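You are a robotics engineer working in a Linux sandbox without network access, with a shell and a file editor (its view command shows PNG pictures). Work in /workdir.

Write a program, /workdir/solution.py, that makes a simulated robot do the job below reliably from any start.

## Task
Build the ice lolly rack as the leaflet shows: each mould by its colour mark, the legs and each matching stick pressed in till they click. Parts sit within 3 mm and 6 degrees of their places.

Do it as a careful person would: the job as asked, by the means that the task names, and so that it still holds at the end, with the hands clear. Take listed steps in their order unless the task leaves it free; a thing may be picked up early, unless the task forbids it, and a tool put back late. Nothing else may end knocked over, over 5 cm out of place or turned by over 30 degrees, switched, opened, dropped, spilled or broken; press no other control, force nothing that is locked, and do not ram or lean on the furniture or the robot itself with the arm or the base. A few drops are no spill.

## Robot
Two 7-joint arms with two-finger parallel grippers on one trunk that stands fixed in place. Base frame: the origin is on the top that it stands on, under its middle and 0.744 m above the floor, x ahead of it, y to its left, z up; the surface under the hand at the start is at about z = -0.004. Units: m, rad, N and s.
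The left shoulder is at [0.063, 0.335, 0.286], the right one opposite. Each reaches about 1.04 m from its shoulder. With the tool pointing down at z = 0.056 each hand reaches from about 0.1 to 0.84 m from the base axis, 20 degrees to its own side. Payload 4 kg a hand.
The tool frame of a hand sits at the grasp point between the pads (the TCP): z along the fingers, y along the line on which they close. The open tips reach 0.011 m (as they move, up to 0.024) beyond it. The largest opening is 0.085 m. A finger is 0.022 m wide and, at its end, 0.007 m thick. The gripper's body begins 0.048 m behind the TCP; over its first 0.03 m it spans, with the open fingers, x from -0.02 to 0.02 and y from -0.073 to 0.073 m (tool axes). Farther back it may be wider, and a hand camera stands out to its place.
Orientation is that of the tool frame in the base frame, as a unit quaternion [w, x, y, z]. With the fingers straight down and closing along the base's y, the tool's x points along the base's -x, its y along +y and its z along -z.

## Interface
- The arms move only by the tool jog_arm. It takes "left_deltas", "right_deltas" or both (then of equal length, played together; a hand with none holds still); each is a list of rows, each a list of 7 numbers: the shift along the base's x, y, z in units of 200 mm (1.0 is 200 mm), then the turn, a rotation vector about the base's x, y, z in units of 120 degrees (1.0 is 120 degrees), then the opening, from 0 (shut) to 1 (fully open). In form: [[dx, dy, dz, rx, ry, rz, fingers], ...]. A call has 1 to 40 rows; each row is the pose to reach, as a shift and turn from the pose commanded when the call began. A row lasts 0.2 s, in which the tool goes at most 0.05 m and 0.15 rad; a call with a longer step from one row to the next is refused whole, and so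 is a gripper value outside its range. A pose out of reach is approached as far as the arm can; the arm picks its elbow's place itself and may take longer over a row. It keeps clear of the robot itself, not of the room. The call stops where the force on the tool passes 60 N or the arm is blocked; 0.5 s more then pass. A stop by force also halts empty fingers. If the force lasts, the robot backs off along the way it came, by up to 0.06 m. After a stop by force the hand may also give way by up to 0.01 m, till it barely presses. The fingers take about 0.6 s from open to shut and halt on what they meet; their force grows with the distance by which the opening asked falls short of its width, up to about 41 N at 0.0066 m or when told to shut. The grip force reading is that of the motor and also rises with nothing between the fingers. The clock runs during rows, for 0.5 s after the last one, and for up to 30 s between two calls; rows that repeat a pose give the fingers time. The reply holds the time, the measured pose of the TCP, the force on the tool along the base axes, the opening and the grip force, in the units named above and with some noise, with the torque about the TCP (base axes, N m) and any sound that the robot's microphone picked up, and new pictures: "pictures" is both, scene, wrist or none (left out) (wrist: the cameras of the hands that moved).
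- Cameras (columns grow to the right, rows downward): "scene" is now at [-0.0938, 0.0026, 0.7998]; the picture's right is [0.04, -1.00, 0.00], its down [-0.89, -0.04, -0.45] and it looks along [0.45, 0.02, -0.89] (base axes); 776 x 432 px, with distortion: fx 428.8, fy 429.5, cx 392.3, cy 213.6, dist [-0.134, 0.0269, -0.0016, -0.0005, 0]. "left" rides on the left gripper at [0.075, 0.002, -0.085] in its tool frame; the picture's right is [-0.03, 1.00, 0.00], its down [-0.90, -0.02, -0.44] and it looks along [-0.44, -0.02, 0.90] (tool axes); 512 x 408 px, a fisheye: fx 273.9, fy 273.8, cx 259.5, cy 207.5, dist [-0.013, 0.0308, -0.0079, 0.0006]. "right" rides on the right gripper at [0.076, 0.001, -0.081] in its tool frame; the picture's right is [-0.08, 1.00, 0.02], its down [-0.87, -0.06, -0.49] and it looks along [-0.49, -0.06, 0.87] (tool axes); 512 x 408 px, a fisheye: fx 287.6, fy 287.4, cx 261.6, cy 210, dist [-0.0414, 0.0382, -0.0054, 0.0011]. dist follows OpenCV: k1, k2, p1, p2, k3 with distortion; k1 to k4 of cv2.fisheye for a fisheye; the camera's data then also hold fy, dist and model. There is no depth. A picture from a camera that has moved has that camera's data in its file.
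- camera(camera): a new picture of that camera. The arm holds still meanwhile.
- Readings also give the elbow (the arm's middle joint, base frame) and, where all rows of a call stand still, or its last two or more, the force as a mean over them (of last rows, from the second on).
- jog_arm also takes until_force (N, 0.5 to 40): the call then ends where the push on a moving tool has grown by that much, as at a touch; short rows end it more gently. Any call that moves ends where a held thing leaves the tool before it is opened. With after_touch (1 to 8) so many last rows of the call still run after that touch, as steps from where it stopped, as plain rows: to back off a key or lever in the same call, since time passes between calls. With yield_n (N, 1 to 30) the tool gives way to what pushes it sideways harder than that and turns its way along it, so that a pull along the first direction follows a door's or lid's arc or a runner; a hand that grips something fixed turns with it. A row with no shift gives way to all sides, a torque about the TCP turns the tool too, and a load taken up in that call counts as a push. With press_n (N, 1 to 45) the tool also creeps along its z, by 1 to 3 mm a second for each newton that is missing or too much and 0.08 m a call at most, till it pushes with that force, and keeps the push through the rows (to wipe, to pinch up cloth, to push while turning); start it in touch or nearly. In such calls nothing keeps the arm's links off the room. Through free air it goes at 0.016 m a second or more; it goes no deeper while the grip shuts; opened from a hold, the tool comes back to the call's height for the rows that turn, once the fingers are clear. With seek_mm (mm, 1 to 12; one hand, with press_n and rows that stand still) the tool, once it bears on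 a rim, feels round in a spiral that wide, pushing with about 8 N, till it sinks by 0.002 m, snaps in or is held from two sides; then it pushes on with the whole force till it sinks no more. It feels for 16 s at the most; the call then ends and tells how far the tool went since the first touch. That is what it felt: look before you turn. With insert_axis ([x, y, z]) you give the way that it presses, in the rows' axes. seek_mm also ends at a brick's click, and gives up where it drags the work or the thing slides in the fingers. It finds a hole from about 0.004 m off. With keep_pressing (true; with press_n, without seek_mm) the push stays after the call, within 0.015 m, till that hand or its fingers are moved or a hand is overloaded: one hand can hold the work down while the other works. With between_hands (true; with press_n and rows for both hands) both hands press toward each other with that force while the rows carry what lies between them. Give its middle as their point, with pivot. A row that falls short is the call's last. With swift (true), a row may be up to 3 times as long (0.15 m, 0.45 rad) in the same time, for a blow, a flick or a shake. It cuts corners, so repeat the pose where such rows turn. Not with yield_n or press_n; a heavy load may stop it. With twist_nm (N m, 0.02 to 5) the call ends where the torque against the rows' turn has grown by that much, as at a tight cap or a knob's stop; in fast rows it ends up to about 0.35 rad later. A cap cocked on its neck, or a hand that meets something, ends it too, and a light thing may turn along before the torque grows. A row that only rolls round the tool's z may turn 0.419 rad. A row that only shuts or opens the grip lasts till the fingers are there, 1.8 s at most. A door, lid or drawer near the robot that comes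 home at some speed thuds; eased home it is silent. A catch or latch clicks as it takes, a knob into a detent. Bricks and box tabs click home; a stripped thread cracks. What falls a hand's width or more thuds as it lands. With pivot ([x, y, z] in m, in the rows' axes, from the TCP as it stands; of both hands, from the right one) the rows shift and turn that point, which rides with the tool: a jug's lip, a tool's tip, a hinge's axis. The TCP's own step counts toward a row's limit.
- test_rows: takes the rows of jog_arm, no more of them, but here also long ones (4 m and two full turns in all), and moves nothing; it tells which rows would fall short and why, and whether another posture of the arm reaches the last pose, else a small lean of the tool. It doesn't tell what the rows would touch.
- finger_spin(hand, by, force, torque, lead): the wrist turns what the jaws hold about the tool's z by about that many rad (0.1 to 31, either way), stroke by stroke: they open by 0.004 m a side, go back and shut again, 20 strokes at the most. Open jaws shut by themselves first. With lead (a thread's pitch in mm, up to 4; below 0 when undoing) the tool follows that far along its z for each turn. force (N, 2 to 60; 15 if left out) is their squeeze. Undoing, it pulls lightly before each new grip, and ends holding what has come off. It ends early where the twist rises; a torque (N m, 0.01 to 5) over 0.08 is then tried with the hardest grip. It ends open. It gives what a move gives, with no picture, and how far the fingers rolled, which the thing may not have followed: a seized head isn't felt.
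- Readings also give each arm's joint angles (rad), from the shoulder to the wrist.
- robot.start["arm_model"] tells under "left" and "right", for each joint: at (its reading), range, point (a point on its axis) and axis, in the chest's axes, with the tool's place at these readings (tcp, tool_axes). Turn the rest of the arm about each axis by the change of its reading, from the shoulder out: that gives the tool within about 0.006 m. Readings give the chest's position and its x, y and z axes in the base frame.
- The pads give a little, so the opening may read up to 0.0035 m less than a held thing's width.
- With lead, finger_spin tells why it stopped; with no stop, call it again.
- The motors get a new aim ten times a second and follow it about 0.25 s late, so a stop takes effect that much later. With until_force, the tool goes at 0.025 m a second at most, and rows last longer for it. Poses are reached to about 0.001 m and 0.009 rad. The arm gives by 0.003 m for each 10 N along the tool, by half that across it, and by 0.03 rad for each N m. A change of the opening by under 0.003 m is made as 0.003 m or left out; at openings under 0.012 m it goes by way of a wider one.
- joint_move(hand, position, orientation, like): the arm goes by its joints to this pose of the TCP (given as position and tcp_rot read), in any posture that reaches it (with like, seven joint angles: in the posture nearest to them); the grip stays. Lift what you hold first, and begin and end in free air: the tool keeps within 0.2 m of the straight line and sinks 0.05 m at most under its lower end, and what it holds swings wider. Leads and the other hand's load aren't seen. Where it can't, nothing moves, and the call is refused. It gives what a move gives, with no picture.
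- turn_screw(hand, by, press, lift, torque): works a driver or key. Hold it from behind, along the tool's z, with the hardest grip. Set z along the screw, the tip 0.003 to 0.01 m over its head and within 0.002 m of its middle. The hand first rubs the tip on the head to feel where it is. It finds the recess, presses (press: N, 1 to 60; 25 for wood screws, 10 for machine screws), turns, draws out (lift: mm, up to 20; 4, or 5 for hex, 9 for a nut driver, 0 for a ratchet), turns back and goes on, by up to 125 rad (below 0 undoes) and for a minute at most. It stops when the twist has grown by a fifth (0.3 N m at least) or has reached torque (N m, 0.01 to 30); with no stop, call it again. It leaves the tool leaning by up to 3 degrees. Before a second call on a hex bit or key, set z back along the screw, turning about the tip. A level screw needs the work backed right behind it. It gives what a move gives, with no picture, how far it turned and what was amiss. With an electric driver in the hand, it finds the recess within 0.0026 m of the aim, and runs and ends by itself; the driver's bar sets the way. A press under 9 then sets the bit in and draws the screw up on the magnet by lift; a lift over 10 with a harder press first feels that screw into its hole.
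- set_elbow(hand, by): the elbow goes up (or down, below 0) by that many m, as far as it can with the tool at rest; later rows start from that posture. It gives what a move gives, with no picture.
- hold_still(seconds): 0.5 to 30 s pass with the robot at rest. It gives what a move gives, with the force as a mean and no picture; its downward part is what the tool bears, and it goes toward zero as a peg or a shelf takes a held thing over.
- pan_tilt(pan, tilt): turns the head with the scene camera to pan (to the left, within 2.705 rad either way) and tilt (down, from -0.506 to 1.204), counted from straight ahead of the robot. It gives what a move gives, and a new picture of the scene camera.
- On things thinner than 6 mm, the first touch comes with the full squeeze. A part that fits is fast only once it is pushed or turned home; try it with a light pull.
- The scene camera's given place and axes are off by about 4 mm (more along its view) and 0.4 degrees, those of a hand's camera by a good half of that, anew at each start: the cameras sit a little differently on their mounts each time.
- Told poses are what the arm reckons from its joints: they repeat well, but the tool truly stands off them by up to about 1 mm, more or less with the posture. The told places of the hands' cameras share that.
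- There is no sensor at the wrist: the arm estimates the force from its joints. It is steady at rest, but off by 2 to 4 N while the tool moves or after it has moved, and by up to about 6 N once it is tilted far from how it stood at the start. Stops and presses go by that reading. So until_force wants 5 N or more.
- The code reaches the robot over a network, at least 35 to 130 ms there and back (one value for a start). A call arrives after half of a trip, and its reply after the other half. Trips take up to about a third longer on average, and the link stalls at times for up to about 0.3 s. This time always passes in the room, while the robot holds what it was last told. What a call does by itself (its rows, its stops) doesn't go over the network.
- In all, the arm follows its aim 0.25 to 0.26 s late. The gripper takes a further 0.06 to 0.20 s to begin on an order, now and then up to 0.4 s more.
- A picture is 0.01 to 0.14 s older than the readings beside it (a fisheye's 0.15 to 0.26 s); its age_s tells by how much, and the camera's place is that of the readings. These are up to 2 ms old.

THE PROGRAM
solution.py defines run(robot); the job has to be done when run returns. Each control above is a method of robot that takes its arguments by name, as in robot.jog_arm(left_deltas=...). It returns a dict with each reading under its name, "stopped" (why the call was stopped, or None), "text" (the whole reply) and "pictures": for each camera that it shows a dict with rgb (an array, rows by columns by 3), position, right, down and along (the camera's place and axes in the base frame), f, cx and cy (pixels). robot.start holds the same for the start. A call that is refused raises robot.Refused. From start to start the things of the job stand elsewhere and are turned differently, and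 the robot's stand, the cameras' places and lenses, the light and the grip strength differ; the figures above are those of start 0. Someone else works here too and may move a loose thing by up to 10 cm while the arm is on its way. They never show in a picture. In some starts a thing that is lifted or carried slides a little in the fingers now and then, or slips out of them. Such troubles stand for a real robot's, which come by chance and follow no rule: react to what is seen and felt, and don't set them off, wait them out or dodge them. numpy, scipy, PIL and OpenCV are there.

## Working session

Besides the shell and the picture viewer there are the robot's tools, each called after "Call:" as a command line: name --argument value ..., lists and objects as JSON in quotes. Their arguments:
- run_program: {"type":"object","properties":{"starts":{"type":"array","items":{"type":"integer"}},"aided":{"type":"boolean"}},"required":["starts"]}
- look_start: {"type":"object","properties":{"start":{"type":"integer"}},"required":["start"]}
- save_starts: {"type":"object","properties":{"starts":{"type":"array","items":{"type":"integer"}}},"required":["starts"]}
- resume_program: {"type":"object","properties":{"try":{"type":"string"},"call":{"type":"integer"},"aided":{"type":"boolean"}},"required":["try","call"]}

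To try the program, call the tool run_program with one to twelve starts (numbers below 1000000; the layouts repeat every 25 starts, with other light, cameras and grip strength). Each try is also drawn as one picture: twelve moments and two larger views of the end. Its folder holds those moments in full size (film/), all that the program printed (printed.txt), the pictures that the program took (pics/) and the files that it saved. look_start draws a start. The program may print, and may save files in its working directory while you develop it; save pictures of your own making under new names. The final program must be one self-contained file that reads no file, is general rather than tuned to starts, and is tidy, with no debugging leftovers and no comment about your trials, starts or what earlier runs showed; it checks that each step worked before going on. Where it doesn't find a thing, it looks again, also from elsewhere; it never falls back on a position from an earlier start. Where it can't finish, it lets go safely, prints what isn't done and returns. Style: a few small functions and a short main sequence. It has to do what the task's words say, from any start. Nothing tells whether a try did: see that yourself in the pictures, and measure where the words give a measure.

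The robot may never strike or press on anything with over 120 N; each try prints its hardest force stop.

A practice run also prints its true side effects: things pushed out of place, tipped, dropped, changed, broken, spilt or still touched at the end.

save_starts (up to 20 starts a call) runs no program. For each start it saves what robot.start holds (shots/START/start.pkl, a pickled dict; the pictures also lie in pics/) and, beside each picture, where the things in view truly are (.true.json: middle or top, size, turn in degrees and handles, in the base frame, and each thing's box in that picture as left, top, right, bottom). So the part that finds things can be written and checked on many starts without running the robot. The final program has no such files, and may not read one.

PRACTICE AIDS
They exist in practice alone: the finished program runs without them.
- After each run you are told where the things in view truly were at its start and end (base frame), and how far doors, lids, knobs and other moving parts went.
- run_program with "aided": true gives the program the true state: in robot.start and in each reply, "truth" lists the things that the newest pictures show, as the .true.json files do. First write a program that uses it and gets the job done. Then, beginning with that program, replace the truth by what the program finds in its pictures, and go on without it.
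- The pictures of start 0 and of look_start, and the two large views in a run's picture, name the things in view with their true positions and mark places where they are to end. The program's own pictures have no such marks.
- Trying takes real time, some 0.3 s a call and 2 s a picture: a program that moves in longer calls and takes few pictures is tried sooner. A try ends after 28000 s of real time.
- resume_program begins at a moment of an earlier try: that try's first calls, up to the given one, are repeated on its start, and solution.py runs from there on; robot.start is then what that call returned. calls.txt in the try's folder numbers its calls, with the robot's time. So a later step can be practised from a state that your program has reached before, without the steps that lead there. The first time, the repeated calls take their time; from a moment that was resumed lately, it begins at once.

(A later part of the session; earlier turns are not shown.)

```bash
cd /workdir && wc -l p*.py && cat p1_*.py p2_*.py p3_*.py
```

```text
  205 p1_core.py
  249 p2_search.py
  133 p3_things.py
  201 p4_hand.py
  203 p5_scene.py
  153 p6_grips.py
  292 p7_job.py
 1436 total
"""Builds the ice lolly rack in the leaflet's order: legs, plate, moulds, sticks.

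Things are found in the hand cameras' pictures by matching their shapes. A part that
stands is taken from above by the hand that suits it best. A part that lies is pinched
by the left hand, turned upright and passed to the right one.
"""
from contextlib import suppress
from dataclasses import dataclass, field, replace
from functools import cached_property, lru_cache, partial
from itertools import product

import cv2
import numpy as np
from numpy.linalg import inv, norm
from scipy.spatial import ConvexHull
from scipy.spatial.transform import Rotation

MM = 0.001
HUES = {"teal": 178, "blue": 223, "purple": 273, "pink": 342,
        "red": 2, "orange": 23, "yellow": 46, "green": 112}
HOLES = {colour: (52 * (k % 4) - 78, 36 if k < 4 else -36) for k, colour in enumerate(HUES)}
SOCKETS = (-114, 114)


class Failed(Exception):
    """A step did not work."""


# ---------------------------------------------------------------- poses

def pose(at=(0, 0, 0), turn=(0, 0, 0)):
    frame = np.eye(4)
    frame[:3, :3] = cv2.Rodrigues(np.array(turn, float))[0]
    frame[:3, 3] = at
    return frame


def level(at, yaw):
    return pose(at, (0, 0, yaw))


def downward(at, yaw):
    """A tool that points down, with its camera toward the yaw."""
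    return level(at, yaw) @ pose(turn=(np.pi, 0, 0))


def raised(frame, by):
    return pose((0, 0, by)) @ frame


def moved_to(frame, at):
    return pose(at - frame[:3, 3]) @ frame


def apply(frame, points):
    return np.asarray(points, float) @ frame[:3, :3].T + frame[:3, 3]


def unit(vectors):
    return vectors / (norm(vectors, axis=-1, keepdims=True) + 1e-12)


def wrap(angle, period=2 * np.pi):
    return (angle + period / 2) % period - period / 2


def bearing(vector):
    return np.arctan2(vector[1], vector[0])


def tilt_of(frame):
    return np.arccos(np.clip(frame[2, 2], -1, 1))


def change(start, end):
    """The shift and the turn that lead from one pose to the other."""
    return end[:3, 3] - start[:3, 3], Rotation.from_matrix(end[:3, :3] @ start[:3, :3].T).as_rotvec()


def between(start, end, share):
    shift, turn = change(start, end)
    return moved_to(pose(turn=turn * share) @ start, start[:3, 3] + shift * share)


def apart(one, other):
    return norm(one[:3, 3] - other[:3, 3])


def around(at, reach):
    return [(middle - reach, middle + reach) for middle in at[:2]]


# ---------------------------------------------------------------- shapes, given in mm

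def ring(length, width, z, at=(0, 0), radius=0):
    """Corners of a level, rounded rectangle, counter-clockwise."""
    corners = []
    for quarter, (sx, sy) in enumerate(((1, 1), (-1, 1), (-1, -1), (1, -1))):
        for angle in (quarter + np.linspace(0, 1, 4 if radius else 1)) * np.pi / 2:
            corners.append((at[0] + sx * (length / 2 - radius) + radius * np.cos(angle),
                            at[1] + sy * (width / 2 - radius) + radius * np.sin(angle), z))
    return np.array(corners)


def oval(length, width, *heights):
    """Corners of a level, squarish ellipse at each of the heights."""
    angles = np.linspace(0, 2 * np.pi, 20, endpoint=False)
    circle = np.column_stack([np.cos(angles), np.sin(angles)])
    corners = circle / norm(circle, 3, axis=1, keepdims=True) * (length / 2, width / 2)
    return np.array([(x, y, z) for z in heights for x, y in corners])
< truncated lines 185-376 >
...2           # how many of the search's finds are matched closely
    enough: float = 0.45        # the support from which it counts as found
    probes: list = None         # points where the cue is high, and low
    marks: dict = field(default_factory=dict)

    def __post_init__(self):
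        if self.probes is None:
            samples = self.shape.samples[np.linspace(0, len(self.shape.samples) - 1, 80).astype(int)]
            self.probes = [samples[:, 0] + by * samples[:, 4] for by in (-2 * MM, 1.5 * self.step)]


@dataclass
class Match:
    """A pose, the share of its outline that lies on edges, and how many points of it are in sight."""

    frame: np.ndarray
    share: float = 0
    seen: int = 0

    @property
    def support(self):
        return self.share * self.seen / (self.seen + 10)


def match_edges(shape, frame, view, channel, reach):
    """For each outline point in sight: its place, its pull on the picture, the gap to the nearest edge."""
    points, along, out = shape.outline(apply(inv(frame), view.frame[:3, 3]))
    points = apply(frame, points)
    pixels = view.project(points)
    seen = view.sees(points, pixels)
    if not seen.any():
        return np.zeros((0, 3)), np.zeros((0, 3)), np.zeros(0)
    points, pixels = points[seen], pixels[seen]
    slopes = (view.project(points[:, None] + 1e-5 * np.eye(3)) - pixels[:, None]) / 1e-5
    along, out = (np.einsum("ni,nij->nj", way[seen] @ frame[:3, :3].T, slopes) for way in (along, out))
    normal = unit(along[:, ::-1] * (1, -1))
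    normal *= np.where((normal * out).sum(1) < 0, -1, 1)[:, None]
    steps = np.arange(-reach - 3, reach + 3.1, 0.5)
    profile = sample(view.channel(channel), pixels[:, None] + steps[:, None] * normal[:, None])
    fall = cv2.GaussianBlur(profile[:, :-2] - profile[:, 2:], (5, 1), 1.0)
    inside, outside = profile[:, :-12], profile[:, 12:]
    valid = inside - outside > (np.maximum(0.12, outside / 2) if channel in HUES else 0.06)
    score = fall[:, 5:-5] * valid * np.exp(-(steps[6:-6] / reach) ** 2)
    best, each = score.argmax(1) + 5, np.arange(len(points))
    before, peak, after = (fall[each, best + k] for k in (-1, 0, 1))
    gap = steps[best + 1] + np.clip(0.25 * (after - before) / np.maximum(2 * peak - before - after, 1e-6), -1, 1)
    return points, np.einsum("nij,nj->ni", slopes, normal), np.where(score.max(1) > 0.01, gap, 1e3)


def fit(shape, frame, views, channel, slack, reaches=(8, 6, 4, 3, 2, 2), axes=np.eye(3)):
    """Moves a shape onto its edges in the views.

    slack: how far it may shift along the axes, turn about them, and grow.
    """
    slack, moved = np.append(slack, 0.3), np.zeros(8)
    for reach in reaches:
        edges = [match_edges(shape, frame, view, channel, reach) for view in views]
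        points, pull, gap = map(np.concatenate, zip(*edges))
        if len(gap) < 10:
            return Match(frame)
        arm = points - frame[:3, 3]
        slopes = np.column_stack([pull @ axes, np.cross(arm, pull) @ axes, (arm * pull).sum(1), np.ones(len(gap))])
        slopes, step = slopes * slack, np.zeros(8)
        for width in (1.5 * reach, reach, 0.75 * reach):
            weighted = slopes.T * np.clip(1 - ((gap - slopes @ step) / width) ** 2, 0, 1) ** 2 / reach
            step = np.linalg.solve(weighted @ slopes + np.eye(8), weighted @ gap - moved)
        moved[:7] += step[:7]
        shift, turn, (growth, _) = np.split(step * slack, (3, 6))
        frame = moved_to(pose(turn=axes @ turn) @ frame @ np.diag([1 + growth] * 3 + [1]), frame[:3, 3] + axes @ shift)
    on_edge = np.abs(gap - slopes @ step) < np.maximum(1.2, 0.8 * MM * norm(pull, axis=1))
    return Match(frame, on_edge.mean(), max(len(edge[0]) for edge in edges))


class Evidence:
    """What the views show of a channel on a grid over an area, layer by layer."""

    def __init__(self, views, channel, area, step, border):
        self.views, self.channel, self.step, self.layers = views, channel, step, {}
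        self.border = int(border / step) + 2
        self.xs, self.ys = (np.arange(low - self.border * step, high + (self.border + 1) * step, step)
                            for low, high in area)

    def layer(self, number):
        if number not in self.layers:
            points = np.stack(np.broadcast_arrays(self.xs[:, None], self.ys, self.step * number), -1)
            total, count = 0, 0.5
            for view in self.views:
                pixels = view.project(points)
                weight = view.sees(points, pixels) * (0.35 / norm(points - view.frame[:3, 3], axis=-1)) ** 2
                total, count = total + weight * sample(view.channel(self.channel), pixels), count + weight
            self.layers[number] = (total / count).astype(np.float32)
        return self.layers[number]

    def mean_at(self, points):
        """The mean over the points, for each shift of them to a place in the area."""
        rows, columns = len(self.xs) - 2 * self.border, len(self.ys) - 2 * self.border
        total = np.zeros((rows, columns), np.float32)
        for row, column, layer in np.rint(points / self.step + (self.border, self.border, 0)).astype(int):
            total += self.layer(layer)[row:row + rows, column:column + columns]
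        return total / len(points)

    def peaks(self, inside, outside, rest, yaws, count=4):
        """The shifts and turns of a resting shape at which its inside stands out most, with their scores."""
        best = turns = -1.0
        for yaw in yaws:
            frame = level((0, 0, 0), yaw) @ rest
            score = self.mean_at(apply(frame, inside)) - self.mean_at(apply(frame, outside))
            best, turns = np.maximum(score, best), np.where(score > best, yaw, turns)
        for _ in range(count):
            row, column = np.unravel_index(best.argmax(), best.shape)
            at = self.xs[row + self.border], self.ys[column + self.border], 0
            yield best[row, column], level(at, turns[row, column]) @ rest
            cv2.circle(best, (int(column), int(row)), int(0.02 / self.step), -1, -1)


def marks_seen(marks, frame, views):
    """How clearly the views show the colour marks of a thing at that pose."""
    total = 0
    for view, (colour, at) in product(views, marks.items()):
        point = apply(frame, [[at]])
        pixel = view.project(point)
        total += (view.sees(point, pixel) * sample(view.channel(colour), pixel)).item()
    return total


def colour_covered(look, frame, views):
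    """By how many patches of the views a shape at that pose covers more of its colour than of others."""
    total = 0
    for view in views:
        shade = cv2.resize(view.channel(look.channel), view.free.shape[::-1])
        total += (np.minimum(shade[view.depth(look.shape, frame) < view.free] / 0.15, 2) - 1).sum()
    return total


def recognise(look, views, area, table):
    """The best match of a look in the area; what lies is also tried end for end."""
    def best_of(guesses):
        slack = (0.01, 0.01, 0.003, look.tilt, look.tilt, 0.2, 0)
        matches = [(score, fit(look.shape, frame, views, look.channel, slack)) for score, frame in guesses]
        if look.cue in HUES:
            matches = [(colour_covered(look, match.frame, views), match) for _, match in matches]
        return max(matches, key=lambda pair: pair[0] * pair[1].support ** 2)[1]

    radius = norm(np.vstack(look.probes), axis=1).max()
    evidence = Evidence(views, look.cue, area, look.step, radius)
    yaws = np.arange(-look.period / 2, look.period / 2, 2 * look.step / radius)
    peaks = [peak for rest in look.rests for peak in evidence.peaks(*look.probes, raised(rest, table), yaws)]
    best = best_of(sorted(peaks, key=lambda peak: -peak[0])[:look.guesses])
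    if look.cue in HUES and tilt_of(best.frame) > 0.6:
        best = best_of((0, best.frame @ pose(turn=(0, flip + swing, 0)) @ pose(turn=(nod, 0, 0)))
                       for flip, swing, nod in product((0, np.pi), (0, -0.3, 0.3), (0, -0.3, 0.3)))
    best.frame = max(best.frame, best.frame @ level((0, 0, 0), np.pi), key=lambda frame: marks_seen(look.marks, frame, views))
    return best
# ---------------------------------------------------------------- the things of the set

TUMBLED = [pose((0, 0, z), (tilt, 0, 0)) @ level((0, 0, 0), roll) for z, tilt, roll in
           product(np.arange(0.02, 0.18, 0.01), np.linspace(0, np.pi, 11), np.arange(4) * np.pi / 4)]


@dataclass(eq=False)
class Thing:
    """Something on the table: its bulk, how it looks, and where it is."""

    name: str
    bulk: Shape
    look: Look = None           # as it is laid out
    fallen: Look = None         # after a fall
    mouth: Look = None          # from close above, if that tells more
    frame: np.ndarray = None
    built: bool = False         # whether it is a piece of the rack by now

    @property
    def corners(self):
        return apply(self.frame, self.bulk.points)

    @property
    def stands(self):
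        return tilt_of(self.frame) < 0.6

    def gap(self, shape, frame):
        return self.bulk.gap(shape, inv(self.frame) @ frame)


@dataclass(eq=False)
class Part(Thing):
    """A thing that is to be built in."""

    anchor: Thing = None        # what it is built onto
    seat: np.ndarray = None     # its place in the anchor's frame
    entry: float = 0.0          # how far over its seat it is clear of the rack
    tips: float = 0.0           # the finger tips' height on it when it is held from above
    width: float = 0.0          # between the pads then
    passing: tuple = (0, 0)     # the stretch of it where a pinch leaves room for the other hand
    brim: float = 0.0           # the thickness of one that stands up when it lies
    turns: tuple = (0, np.pi)   # the ways round in which it fits
    clicks: bool = False
    tried: list = field(default_factory=list)

    @property
    def place(self):
        return (self.anchor.frame if self.anchor.built else self.anchor.place) @ self.seat


def make_leaflet():
    slope = pose(turn=(0, -np.pi / 3, 0))
    board = ring(297, 420, 0, (148.5, 0))
    wedge = np.vstack([board, apply(inv(slope), ring(150, 420, 0, (75, 0)))])
    return Thing("leaflet", Shape(1, [wedge]), Look(Shape(1, rims=[board]), [slope], step=4 * MM, period=1.0, enough=0.3))


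def make_base(scale):
    sockets = [(x, 0) for x in SOCKETS]
    rims = [ring(18, 104, 0, at) for at in sockets] + [ring(6.6, 92, 0, at)[::-1] for at in sockets]
    bodies = [box(18, 104, -14, 0, at) for at in sockets] + [box(256, 132, -20, -14)]
    look = Look(Shape(scale, rims=rims), [pose((0, 0, 20 * scale * MM))], enough=0.4)
    return Thing("base", Shape(scale, bodies), look, built=True)


def make_site(scale, base):
    """The space that the finished rack takes."""
    return Part("site", Shape(scale, [box(256, 148, -20, 85), box(190, 128, 85, 141)]), anchor=base, seat=pose())


def make_stand(scale):
    """The tray with the bridge that holds the sticks; the bridge is plain but for its edge and its eight slots."""
    mm = scale * MM
    slots = list(product((-90, -30, 30, 90), (-39, 39), [0]))
    plain = list(product((-114, -60, 0, 60, 114), range(-64, 65, 16), [0]))
    edge = list(product(range(-110, 111, 20), (-72, 72), [0])) + list(product((-122, 122), range(-60, 61, 20), [0]))
    bridge = [box(244, 144, -5, 0)] + [box(5, 144, -64, 0, (x, 0)) for x in (-119.5, 119.5)]
    rim = [box(4, 322, -70, -59, (x, -77)) for x in (-134, 134)] + [box(272, 4, -70, -59, (0, y)) for y in (-236, 82)]
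    tray = np.vstack([ring(272, 322, z, (0, -77), 12) for z in (-70, -59)])
    look = Look(Shape(scale, bridge + [tray], [ring(6, 16, 0, at) for at in slots]), [level((0, 0, 70 * mm), -np.pi / 2)],
                "dark", "plain", guesses=1, enough=0.25, probes=[np.array(plain) * mm, np.array(5 * slots + edge) * mm])
    return Thing("stick stand", Shape(scale, bridge + rim), look)


def make_leg(scale, base, socket):
    mm = scale * MM
    tops = [ring(length, 6, z, (x, 0)) for length, z, x in
            ((7, 0, -41.5), (12, 12, -30), (44, 0, 0), (12, 12, 30), (7, 0, 41.5))]
    bulk = Shape(scale, [box(90, 6, -87, 0)] + [box(16, 6, 0, 12, (x, 0)) for x in (-30, 30)])
    standing = Look(Shape(scale, rims=tops), [pose((0, 0, z * mm)) for z in (88, 92)])
    fallen = Look(bulk, [pose((0, 0, z * mm), (np.pi / 2, 0, 0)) for z in (4, 12, 20)], period=2 * np.pi, tilt=0.1)
    return Part("leg", bulk, standing, fallen, anchor=base, seat=level((socket * mm, 0, 73 * mm), np.pi / 2),
                entry=14 * mm, tips=-28 * MM, width=6 * mm, passing=(0.01, 0.018), clicks=True)


def make_plate(scale, base):
    """It goes on with the teal row at the back, as on the leaflet."""
    mm = scale * MM
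    holes = [ring(27, 49, 0, at, 9) for at in HOLES.values()]
    marks = {colour: ring(32, 8, 0, (x, np.sign(y) * 68)) for colour, (x, y) in HOLES.items()}
    slots = [ring(7, 17, 0, at) for at in product(SOCKETS, (-30, 30))]
    look = Look(Shape(scale, rims=[rim[::-1] for rim in [*holes, *marks.values(), *slots]]),
                [pose((0, 0, z * mm)) for z in (8, 16, 24)], step=3 * MM, tilt=0.1,
                marks={colour: corners.mean(0) * mm for colour, corners in marks.items()})
    fallen = replace(look, rests=[rest for rest in TUMBLED if tilt_of(rest) < 0.7 and rest[2, 3] < 0.125], period=2 * np.pi)
    return Part("plate", Shape(scale, [box(252, 148, -4, 0), box(40, 6, 0, 22)]), look, fallen, anchor=base,
                seat=level((0, 0, 77 * mm), 0 if base.frame[0, 1] > 0 else np.pi),
                entry=12 * mm, tips=3.5 * MM, width=6 * mm, turns=(0,))


def colour_looks(shape, colour, rests, tilt):
    look = Look(shape, rests, colour, colour, 5 * MM, 2 * np.pi, tilt, enough=0.22)
    return look, replace(look, rests=TUMBLED, tilt=0.1, guesses=30)


def make_mould(scale, plate, colour):
    mm = scale * MM
    taper = np.vstack([oval(48, 26, -21), oval(37, 18, -100)])
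    shape = Shape(scale, [oval(48, 26, -18, 0), oval(54, 32, -21, -18), taper])
    rests = [pose((0, 0, 103 * mm)), pose((0, 0, 20 * mm), (1.48, 0, 0)), pose((0, 0, 31 * mm), (0, 1.47, 0))]
    mouth = Look(Shape(scale, rims=[oval(43.7, 21.3, 0)]), rests[:1], "dark")
    return Part(colour + " mould", shape, *colour_looks(shape, colour, rests, 0.003), mouth, anchor=plate,
                seat=level(np.append(HOLES[colour], 21) * mm, np.pi / 2), entry=79 * mm, tips=-14 * mm, width=26 * mm,
                passing=(-90 * mm, -50 * mm))


def make_stick(scale, mould, colour):
    mm = scale * MM
    blade = np.vstack([box(14, 3, -59, -5), ring(6, 3, -64)])
    shape = Shape(scale, [oval(22, 10.4, 3, 43), oval(56, 32, 0, 3), oval(43, 22, -5, 0), blade])
    rests = [pose((0, 0, z * mm), (tilt, 0, 0)) for z, tilt in ((75, 0), (18, 1.34), (18, 1.85))]
    return Part(colour + " stick", shape, *colour_looks(shape, colour, rests, 0.03), anchor=mould, seat=pose(),
                entry=65 * mm, tips=11 * mm, width=10.4 * mm, passing=(-56 * mm, -24 * mm), brim=8 * mm, clicks=True)
```

```bash
cd /workdir && cat p4_*.py p5_*.py
```

```text
# ---------------------------------------------------------------- the arms

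OPEN = 0.085
HIGH = 0.30             # the TCP's height when it passes over everything
LINKS = (0.421, 0.314)  # the upper arm and the forearm
WRIST = 0.31            # behind the TCP
CAMERA = (0.07, 0, -0.1)
REACH = (0.25, 0.72)    # of the wrist from the shoulder
COLUMN = 0.15           # how near wrist and camera may come to the post of an arm
TOO_HARD = 12           # the strain of a pose, or cost of a grip, that is not tried


class Hand:
    """One arm: its readings, its moves, its camera and what it holds."""

    def __init__(self, robot, name):
        self.robot, self.name, self.reply = robot, name, robot.start
        self.side = 1 if name == "left" else -1
        self.shoulder = np.add(robot.start["chest position"], robot.start["arm_model"][name]["point"][1])
        self.aim, self.jaws = self.tool, OPEN
        self.camera_error = np.zeros(3)
        self.part = self.hold = self.purpose = None
        self.clicked = False

    @property
    def tool(self):
        quaternion = np.roll(self.reply[self.name + "_tcp_rot"], -1)
        return pose(self.reply[self.name + "_position"], Rotation.from_quat(quaternion).as_rotvec())

    @property
    def opening(self):
        return self.reply[self.name + "_opening"]

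    @property
    def joints(self):
        return self.reply[self.name + "_joint angles"]

    def wrist(self, tool):
        return apply(tool, (0, 0, -WRIST)) - self.shoulder

    def posture(self, tool):
        """The tool's lean from the vertical, and its twist from the camera facing away from the shoulder."""
        axis = np.array([tool[1, 2], -tool[0, 2], 0])
        lean = unit(axis) * np.arctan2(norm(axis), -tool[2, 2])
        return lean, wrap(bearing((pose(turn=-lean) @ tool)[:, 0]) - bearing(tool[:3, 3] - self.shoulder))

    def strain(self, tool, rise=0.0):
        """How awkward a pose, and the way up from it, is for the arm; it grows steeply out of reach."""
        twist, near, far = abs(self.posture(tool)[1]), norm(self.wrist(tool)), norm(self.wrist(raised(tool, rise)))
        x, y, _ = apply(tool, ((0, 0, -WRIST), CAMERA)).T
        posts = np.hypot(x - self.shoulder[0], np.abs(y) - abs(self.shoulder[1])).min()
        beyond = max(0, COLUMN - posts, REACH[0] - near, far - REACH[1], (twist - 2.8) / 5)
        wound = max(0, twist - 2.2) * (1 if self.name == "left" else 4)
        return 0.1 * twist + wound + 40 * max(0, far + 0.04 - REACH[1]) + 2000 * beyond

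    def arrived(self, goal):
        """Takes in the readings after a move; tells whether it reached the goal."""
        shift, turn = change(self.tool, goal)
        reached = not self.reply["stopped"] and norm(shift) < 2.5 * MM and norm(turn) < 0.03
        self.aim = between(goal, self.tool, 0.3 if reached else 1)
        self.clicked |= any(sound in str(self.reply.get("heard")) for sound in ("snap", "click"))
        if self.part:
            self.part.frame = self.tool @ self.hold
            if self.opening < 1.5 * MM:
                part, self.part = self.part, None
                raise Failed(f"the {part.name} slipped out of the fingers")
        return reached

    def play(self, frames, **options):
        """Plays one row for each pose; tells whether the last one was reached."""
        changes = [change(self.aim, frame) for frame in frames]
        rows = [np.hstack([shift / 0.2, turn / np.radians(120), self.jaws / OPEN]).tolist() for shift, turn in changes]
        self.reply = self.robot.jog_arm(**{self.name + "_deltas": rows}, **options)
        return self.arrived(frames[-1])

    def swing(self, tool):
        """Goes by the joints, with the whole arm in one upright plane; tells whether it could."""
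        (upper, lower), wrist = LINKS, self.wrist(tool)
        bend = np.arccos(np.clip((wrist @ wrist - upper ** 2 - lower ** 2) / (2 * upper * lower), -1, 1))
        stoop = np.arccos(unit(wrist)[2]) - np.arcsin(lower * np.sin(bend) / norm(wrist))
        nod = np.pi - np.arctan2(tool[:2, 2] @ unit(wrist[:2]), -tool[2, 2]) - stoop - bend
        like = np.array([-self.side * bearing(wrist), stoop, 0, bend, 0, nod, -self.side * self.posture(tool)[1]])
        quaternion = np.roll(Rotation.from_matrix(tool[:3, :3]).as_quat(), 1)
        try:
            self.reply = self.robot.joint_move(hand=self.name, position=tool[:3, 3].tolist(),
                                               orientation=quaternion.tolist(), like=like.tolist())
        except self.robot.Refused:
            return False
        return self.arrived(tool)

    def tip(self, goal):
        """Tips the tool far up or down, by the joints where it can, so that the wrist does not flip."""
        for tool in [between(self.aim, goal, share) for share in (0.25, 0.5, 0.75, 1)]:
            if not self.swing(tool):
                self.go(tool)

    def unwind(self):
        """Brings the arm, however it stands, into an upright plane, with the wrist clear of its stops."""
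        at, twist = self.aim[:3, 3], np.clip(-self.side * self.joints[6], -2, 2)
        self.swing(downward(at, bearing(at - self.shoulder) + twist))

    def lift_elbow(self):
        """Brings the elbow back up if it has swung out to a side; the right one has a wall beside it."""
        elbow, wrist = self.reply[self.name + "_elbow"] - self.shoulder, self.wrist(self.tool)
        leftward = norm(elbow[:2]) * np.sin(bearing(elbow) - bearing(wrist))
        if abs(self.joints[2]) > 1.2 or abs(leftward) > 0.06 or (self.name == "right" and leftward < -0.025):
            if self.aim[2, 3] < HIGH - 0.01 or not self.swing(self.aim):
                self.reply = self.robot.set_elbow(hand=self.name, by=0.1)

    def follow(self, goals, stride=0.045, **options):
        """Goes straight from goal to goal; tells whether it got to the end."""
        frames = []
        for start, goal in zip([self.aim] + goals, goals):
            shift, turn = change(start, goal)
            count = int(max(norm(shift) / stride, norm(turn) / 0.14)) + 1
            frames += [between(start, goal, (k + 1) / count) for k in range(count)]
        return all(self.play([*stretch, stretch[-1]], **options) for stretch in np.array_split(frames, len(frames) // 39 + 1))

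    def go(self, *goals):
        """Moves through free air."""
        if self.follow(list(goals)):
            return
        if self.reply["stopped"] or apart(self.tool, goals[-1]) > 0.02 or not self.follow([goals[-1]]):
            raise Failed(f"the {self.name} arm did not get where it should")

    def feel(self, goal):
        """Comes down till the goal or a touch, slower toward the end; gives the distance that is left."""
        near = raised(goal, 0.018)
        if self.aim[2, 3] < near[2, 3] + 3 * MM or self.follow([near], 5 * MM, until_force=8):
            self.follow([goal], MM, until_force=6)
        return apart(self.tool, goal)

    def rub(self, goal):
        """Aims at a pose while the tool bears on something; gives how far it stays above it."""
        self.play([between(self.aim, goal, 0.5), goal, goal])
        self.aim = goal
        return self.tool[2, 3] - goal[2, 3]

    def overhead(self, tool, height):
        """The pose at that height, or as high as the arm reaches there."""
        wrist = self.wrist(tool)
        headroom = np.sqrt(max(0, REACH[1] ** 2 - wrist[:2] @ wrist[:2])) - wrist[2]
        return raised(tool, min(height - tool[2, 3], max(headroom, 0)))

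    def rise(self):
        if self.aim[2, 3] < HIGH - 0.01:
            self.go(self.overhead(self.aim, HIGH))

    def travel(self, goal, height=HIGH):
        """Up, across and down; it bends round the arm's own column and unwinds the wrist."""
        if norm(self.wrist(goal)) > REACH[1] + 6 * MM:
            raise Failed(f"the {self.name} arm does not reach that far")
        start, end = self.aim[:3, 3] - self.shoulder, goal[:3, 3] - self.shoulder
        (lean, twist), (end_lean, end_twist) = self.posture(self.aim), self.posture(goal)
        joint = -self.side * self.joints[6]
        yaw, end_yaw = bearing(start) + joint + wrap(twist - joint), bearing(end) + end_twist
        length = norm((end - start)[:2])
        count = int(max(length / 0.036, (norm(end_lean - lean) + abs(end_yaw - yaw)) / 0.135)) + 1
        path = []
        for share in np.linspace(0, 1, count + 1):
            at = (start + (end - start) * share)[:2]
            berth = min(0.3, norm(start[:2]) + share * length / 2, norm(end[:2]) + (1 - share) * length / 2)
            at = np.append(self.shoulder[:2] + unit(at) * max(norm(at), berth), 0)
            frame = pose(at, lean + (end_lean - lean) * share) @ downward((0, 0, 0), yaw + (end_yaw - yaw) * share)
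            path.append(self.overhead(frame, np.interp(share, (0, 1), np.maximum(height, (self.aim[2, 3], goal[2, 3])))))
        for stretch in np.array_split(path, len(path) // 13 + 1):
            self.go(*stretch)
            self.lift_elbow()
        self.go(goal)

    def set_jaws(self, opening):
        self.jaws = min(opening, OPEN)
        self.play([self.aim] * 3)

    def press(self, force, **options):
        self.play([self.aim] * 10, press_n=force, insert_axis=[0, 0, -1], **options)

    def release(self):
        self.part = None
        self.set_jaws(self.opening + 7 * MM)
        self.go(self.overhead(self.aim, self.aim[2, 3] + 0.06))

    def look(self):
        self.play([self.aim], pictures="wrist")
        return self.corrected(View(self.reply["pictures"][self.name], self.tool, self.opening))

    def corrected(self, view):
        view.frame = pose(-view.tool[:3, :3] @ self.camera_error) @ view.told
        return view

    def calibrate(self, views):
        """Finds how the camera sits on its bracket from where it sees the open fingers' pads."""
        pads = Shape(1, rims=[ring(25, 37, z, (1, -9.7), 4) for z in (-42.6, 42.6)])
        for view in views:
            view.frame = inv(view.tool) @ view.told
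            view.hide_behind([])
        match = fit(pads, pose(turn=(np.pi / 2, 0, 0)), views, "dark", (0.004, 0.004, 0.004, 0, 0, 0, 0),
                    (14, 10, 8, 6, 4, 3, 2, 2))
        self.camera_error = match.frame[:3, 3]
        for view in views:
            self.corrected(view)
# ---------------------------------------------------------------- finding things

SIZES = np.arange(0.92, 1.09, 0.02)
ROOM = (0.17, 0.57)     # behind the leaflet's foot and right of its middle, before a wall may come
HOVER = 0.215           # the TCP's height over the table for a close look


class Scene:
    """The two hands, and the things that they have found."""

    def __init__(self, robot):
        self.hands = self.left, self.right = Hand(robot, "left"), Hand(robot, "right")
        self.things, self.parts = [], []
        self.table, self.middle = -0.004, np.array([0.33, 0, 0])
        self.chance = np.random.default_rng(0)

    @property
    def free_hands(self):
        return [hand for hand in self.hands if not hand.part]

    def others(self, *these):
        return [thing for thing in self.things if thing.frame is not None and thing not in these]

    def clearance(self, shape, frame, *these):
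        """The distance from a shape to the nearest thing but these."""
        points = apply(frame, shape.points)
        low, high = points.min(0) - 0.03, points.max(0) + 0.03
        return min((thing.gap(shape, frame) for thing in self.others(*these)
                    if (thing.corners.max(0) > low).all() and (thing.corners.min(0) < high).all()), default=1)

    def indoors(self, points, margin=0.0):
        """The points, drawn in to keep that margin from the walls."""
        low, high = (-9, margin - ROOM[1], -9), (ROOM[0] - margin, 9, 9)
        return apply(self.room, np.clip(apply(inv(self.room), points), low, high))

    def nearest_hand(self, at):
        return min(self.hands, key=lambda hand: bool(hand.part) + norm(at[:2] - hand.shoulder[:2]))

    def approach(self, hand, tool):
        """Sends the other hand out of the way, and this one to the pose."""
        other = self.right if hand is self.left else self.left
        aside = max(other.side * frame[1, 3] for frame in (tool, hand.aim, pose(self.middle))) + 0.4
        aside = min(aside, other.side * self.middle[1] + (0.8 if other is self.left else 0.42))
        if other.side * other.aim[1, 3] < aside - 0.05 or other.aim[2, 3] < HIGH - 0.01:
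            other.travel(downward((0.33, other.side * max(aside, 0.2), HIGH + 0.03), 0))
        shift, turn = change(hand.aim, tool)
        if norm(shift[:2]) < 0.05 and norm(turn) < 0.4:
            hand.go(tool)
        else:
            hand.travel(tool)

    def look_at(self, hand, at, twist, back):
        """A view of a spot from that side and that far back, as near as the arm and the room allow."""
        yaw = bearing(at - hand.shoulder) + twist
        spot = self.indoors(apply(level((*at[:2], self.table), yaw), (back, 0, 0)), 0.13)
        out = (spot - hand.shoulder)[:2]
        spot[:2] = hand.shoulder[:2] + unit(out) * np.clip(norm(out), 0.24, 0.62)
        tool = raised(downward(spot, bearing(out) + np.clip(wrap(yaw - bearing(out)), -2.3, 2.3)), HOVER)
        while tool[2, 3] < HIGH and self.clearance(gripper(OPEN), tool) < 0.025:
            tool = raised(tool, 0.02)
        if not hand.part:
            hand.rise()
            hand.jaws = OPEN
        self.approach(hand, tool)
        return hand.look()

    def circle(self, hand, at, count=3, back=0.06):
        twists = np.linspace(-2, 2, count) + self.chance.uniform(-0.3, 0.3)
        return [self.look_at(hand, at, twist, back) for twist in twists]

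    def sweep(self):
        """Views of the table on both sides of the base."""
        return [view for hand in self.hands for view in self.circle(hand, self.middle + (0.02, hand.side * 0.32, 0), 5, 0.14)]

    def screened(self, views, *these):
        """The views, with all but these things blanked out."""
        for view in views:
            view.hide_behind([(gripper(view.opening), view.tool)] + [(t.bulk, t.frame) for t in self.others(*these)])
        return views

    def find(self, thing, views, area, may_have_fallen=False):
        """Finds a thing in the area; tells whether it is there."""
        look, views = thing.look, self.screened(views, thing)
        match = recognise(look, views, area, self.table)
        if may_have_fallen and thing.fallen and match.support < 0.45:
            area = around(match.frame[:3, 3], 0.08) if look.cue in HUES else area
            fallen = recognise(thing.fallen, views, area, self.table)
            if fallen.support > 1.3 * match.support:
                look, match = thing.fallen, fallen
        thing.frame = match.frame if match.support >= look.enough else None
        return thing.frame is not None

    def check(self, thing, views, slack, axes=np.eye(3)):
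        """Corrects a thing's pose from close views; tells whether it is seen there."""
        look = (thing.mouth if thing.stands else thing.fallen) or thing.look
        match = fit(look.shape, thing.frame, self.screened(views, thing), look.channel, (*slack, 0),
                    (10, 8, 6, 4, 3, 2, 2), axes)
        if match.support >= look.enough:
            self.shift(thing, match.frame @ inv(thing.frame))
        return match.support >= look.enough

    def shift(self, thing, by):
        """Moves a thing's pose, with all that is built onto it."""
        thing.frame = by @ thing.frame
        for part in self.parts:
            if part.built and part.anchor is thing:
                self.shift(part, by)

    def beside_base(self, right, left):
        return (0.05, self.middle[0] + 0.35), (self.middle[1] - right, self.middle[1] + left)

    def search(self, thing):
        """Looks for a thing from all round its last place, then all over the table."""
        if thing.frame is not None:
            at = thing.frame[:3, 3]
            if self.find(thing, self.circle(self.nearest_hand(at), at), around(at, 0.16), True):
                return
        if not self.find(thing, self.sweep(), self.beside_base(0.62, 0.8), True):
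            raise Failed(f"the {thing.name} is not to be seen")

    def find_rack(self):
        """Looks from all round where the rack stands, by its base or, once that is on, its plate."""
        top, slack = self.plate if self.plate.built else self.base, (0.004, 0.004, 0, 0, 0, 0.03)
        at = top.frame[:3, 3]
        views = self.circle(self.nearest_hand(at), at)
        if not self.check(top, views, slack):
            look = replace(top.look, rests=[moved_to(top.frame, at * (0, 0, 1))], tilt=0)
            bare = self.screened(views, *(thing for thing in self.things if thing.built))
            match = recognise(look, bare, around(at, 0.13), 0)
            if match.support < 0.2:
                raise Failed("the rack is not to be seen")
            self.shift(self.base, match.frame @ inv(top.frame))
            self.check(top, views, slack)

    def measure_base(self, views, area):
        """Finds the base, and from it the table's height; gives the size of the set."""
        self.things = []
        views, slack = self.screened(views), (0.01, 0.01, 0.01, 0, 0, 0.1, 0.03)
        matches = [fit(look.shape, recognise(look, views, area, self.table).frame, views, "white", slack, (4, 3, 2, 2))
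                   for look in (make_base(size).look for size in SIZES)]
        size, match = max(zip(SIZES, matches), key=lambda pair: pair[1].support)
        size *= norm(match.frame[:3, 0])
        self.base = make_base(size)
        if match.support < self.base.look.enough:
            raise Failed("the base is not to be seen")
        self.base.frame = level(match.frame[:3, 3], bearing(match.frame[:, 0]))
        self.table = self.base.corners[:, 2].min()
        self.middle = np.append(self.base.frame[:2, 3], self.table)
        self.things = [self.base]
        return size

    def map_ground(self, views):
        """Notes for spots all over the table how far it is bare around them."""
        evidence = Evidence(self.screened(views), "plain", self.beside_base(0.6, 0.7), 4 * MM, 0)
        layer = evidence.layer(round(self.table / evidence.step))
        bare = (layer < 0) & (cv2.blur(layer, (3, 3)) > np.median(layer) - 0.2)
        self.bare = cv2.distanceTransform(bare.astype(np.uint8), cv2.DIST_L2, 5)[::3, ::3].ravel() * evidence.step
        self.spots = np.array(list(product(evidence.xs[::3], evidence.ys[::3], [self.table])))

    def free_spot(self, part, hands):
        """A bare place on the table, clear of all other things, that these hands reach."""
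        things = self.others(part) + [replace(self.site, frame=self.site.place)]
        room = np.min([thing.bulk.distance(apply(inv(thing.frame), self.spots + (0, 0, z))) - z / 3
                       for thing in things for z in (0.02, 0.06)] + [self.bare], axis=0)
        reach = np.array([norm((self.spots - hand.shoulder)[:, :2], axis=1) for hand in hands])
        fair = ((reach > 0.28) & (reach < 0.64)).all(0) & (norm(self.indoors(self.spots, 0.12) - self.spots, axis=1) < MM)
        worth = np.minimum(room, 0.05 + room / 5) + 0.03 * hands[0].side * self.spots[:, 1]
        return self.spots[np.argmax(np.where(fair & (self.spots[:, 0] > 0.16), worth, -1))]

    def overview(self):
        """Views of the whole table from high up, by which the cameras are also set right."""
        views = []
        for hand, spots in ((self.left, (0.45, 0.15)), (self.right, (-0.3, -0.05))):
            hand.unwind()
            hand.jaws = OPEN
            for y, twist in zip(spots, self.chance.uniform(-0.3, 0.3) + np.array([0, hand.side])):
                self.approach(hand, downward((0.38, y, HIGH + 0.02), twist))
                views.append(hand.look())
            hand.calibrate(views[-2:])
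        return views

    def survey(self):
        """Finds the base, the leaflet, the stick stand and as many of the parts as are in sight."""
        views = self.overview()
        self.measure_base(views, ((0.15, 0.55), (-0.45, 0.45)))
        leaflet = make_leaflet()
        if not self.find(leaflet, views, around(self.middle + (0.2, 0, 0), 0.15)):
            raise Failed("the leaflet is not to be seen")
        self.things.append(leaflet)
        self.room = level(leaflet.frame[:3, 3], bearing(leaflet.frame[:, 0]))
        views += self.circle(self.nearest_hand(self.middle), self.middle) + self.sweep()
        size = self.measure_base(views, around(self.middle, 0.03))
        self.stand, self.site, self.plate = make_stand(size), make_site(size, self.base), make_plate(size, self.base)
        self.legs = [make_leg(size, self.base, socket) for socket in SOCKETS]
        self.moulds = [make_mould(size, self.plate, colour) for colour in HUES]
        self.sticks = [make_stick(size, mould, colour) for mould, colour in zip(self.moulds, HUES)]
        self.parts = self.legs + [self.plate] + self.moulds + self.sticks
        self.things += [leaflet, self.stand] + self.parts
        for things, right, left in (([self.stand], -0.15, 0.55), ([self.plate], 0.55, 0), (self.legs, -0.1, 0.55),
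                                    (self.moulds, 0.62, 0.15), (self.sticks, 0.05, 0.8)):
            for thing in things:
                self.find(thing, views, self.beside_base(right, left))
        self.map_ground(views)
```

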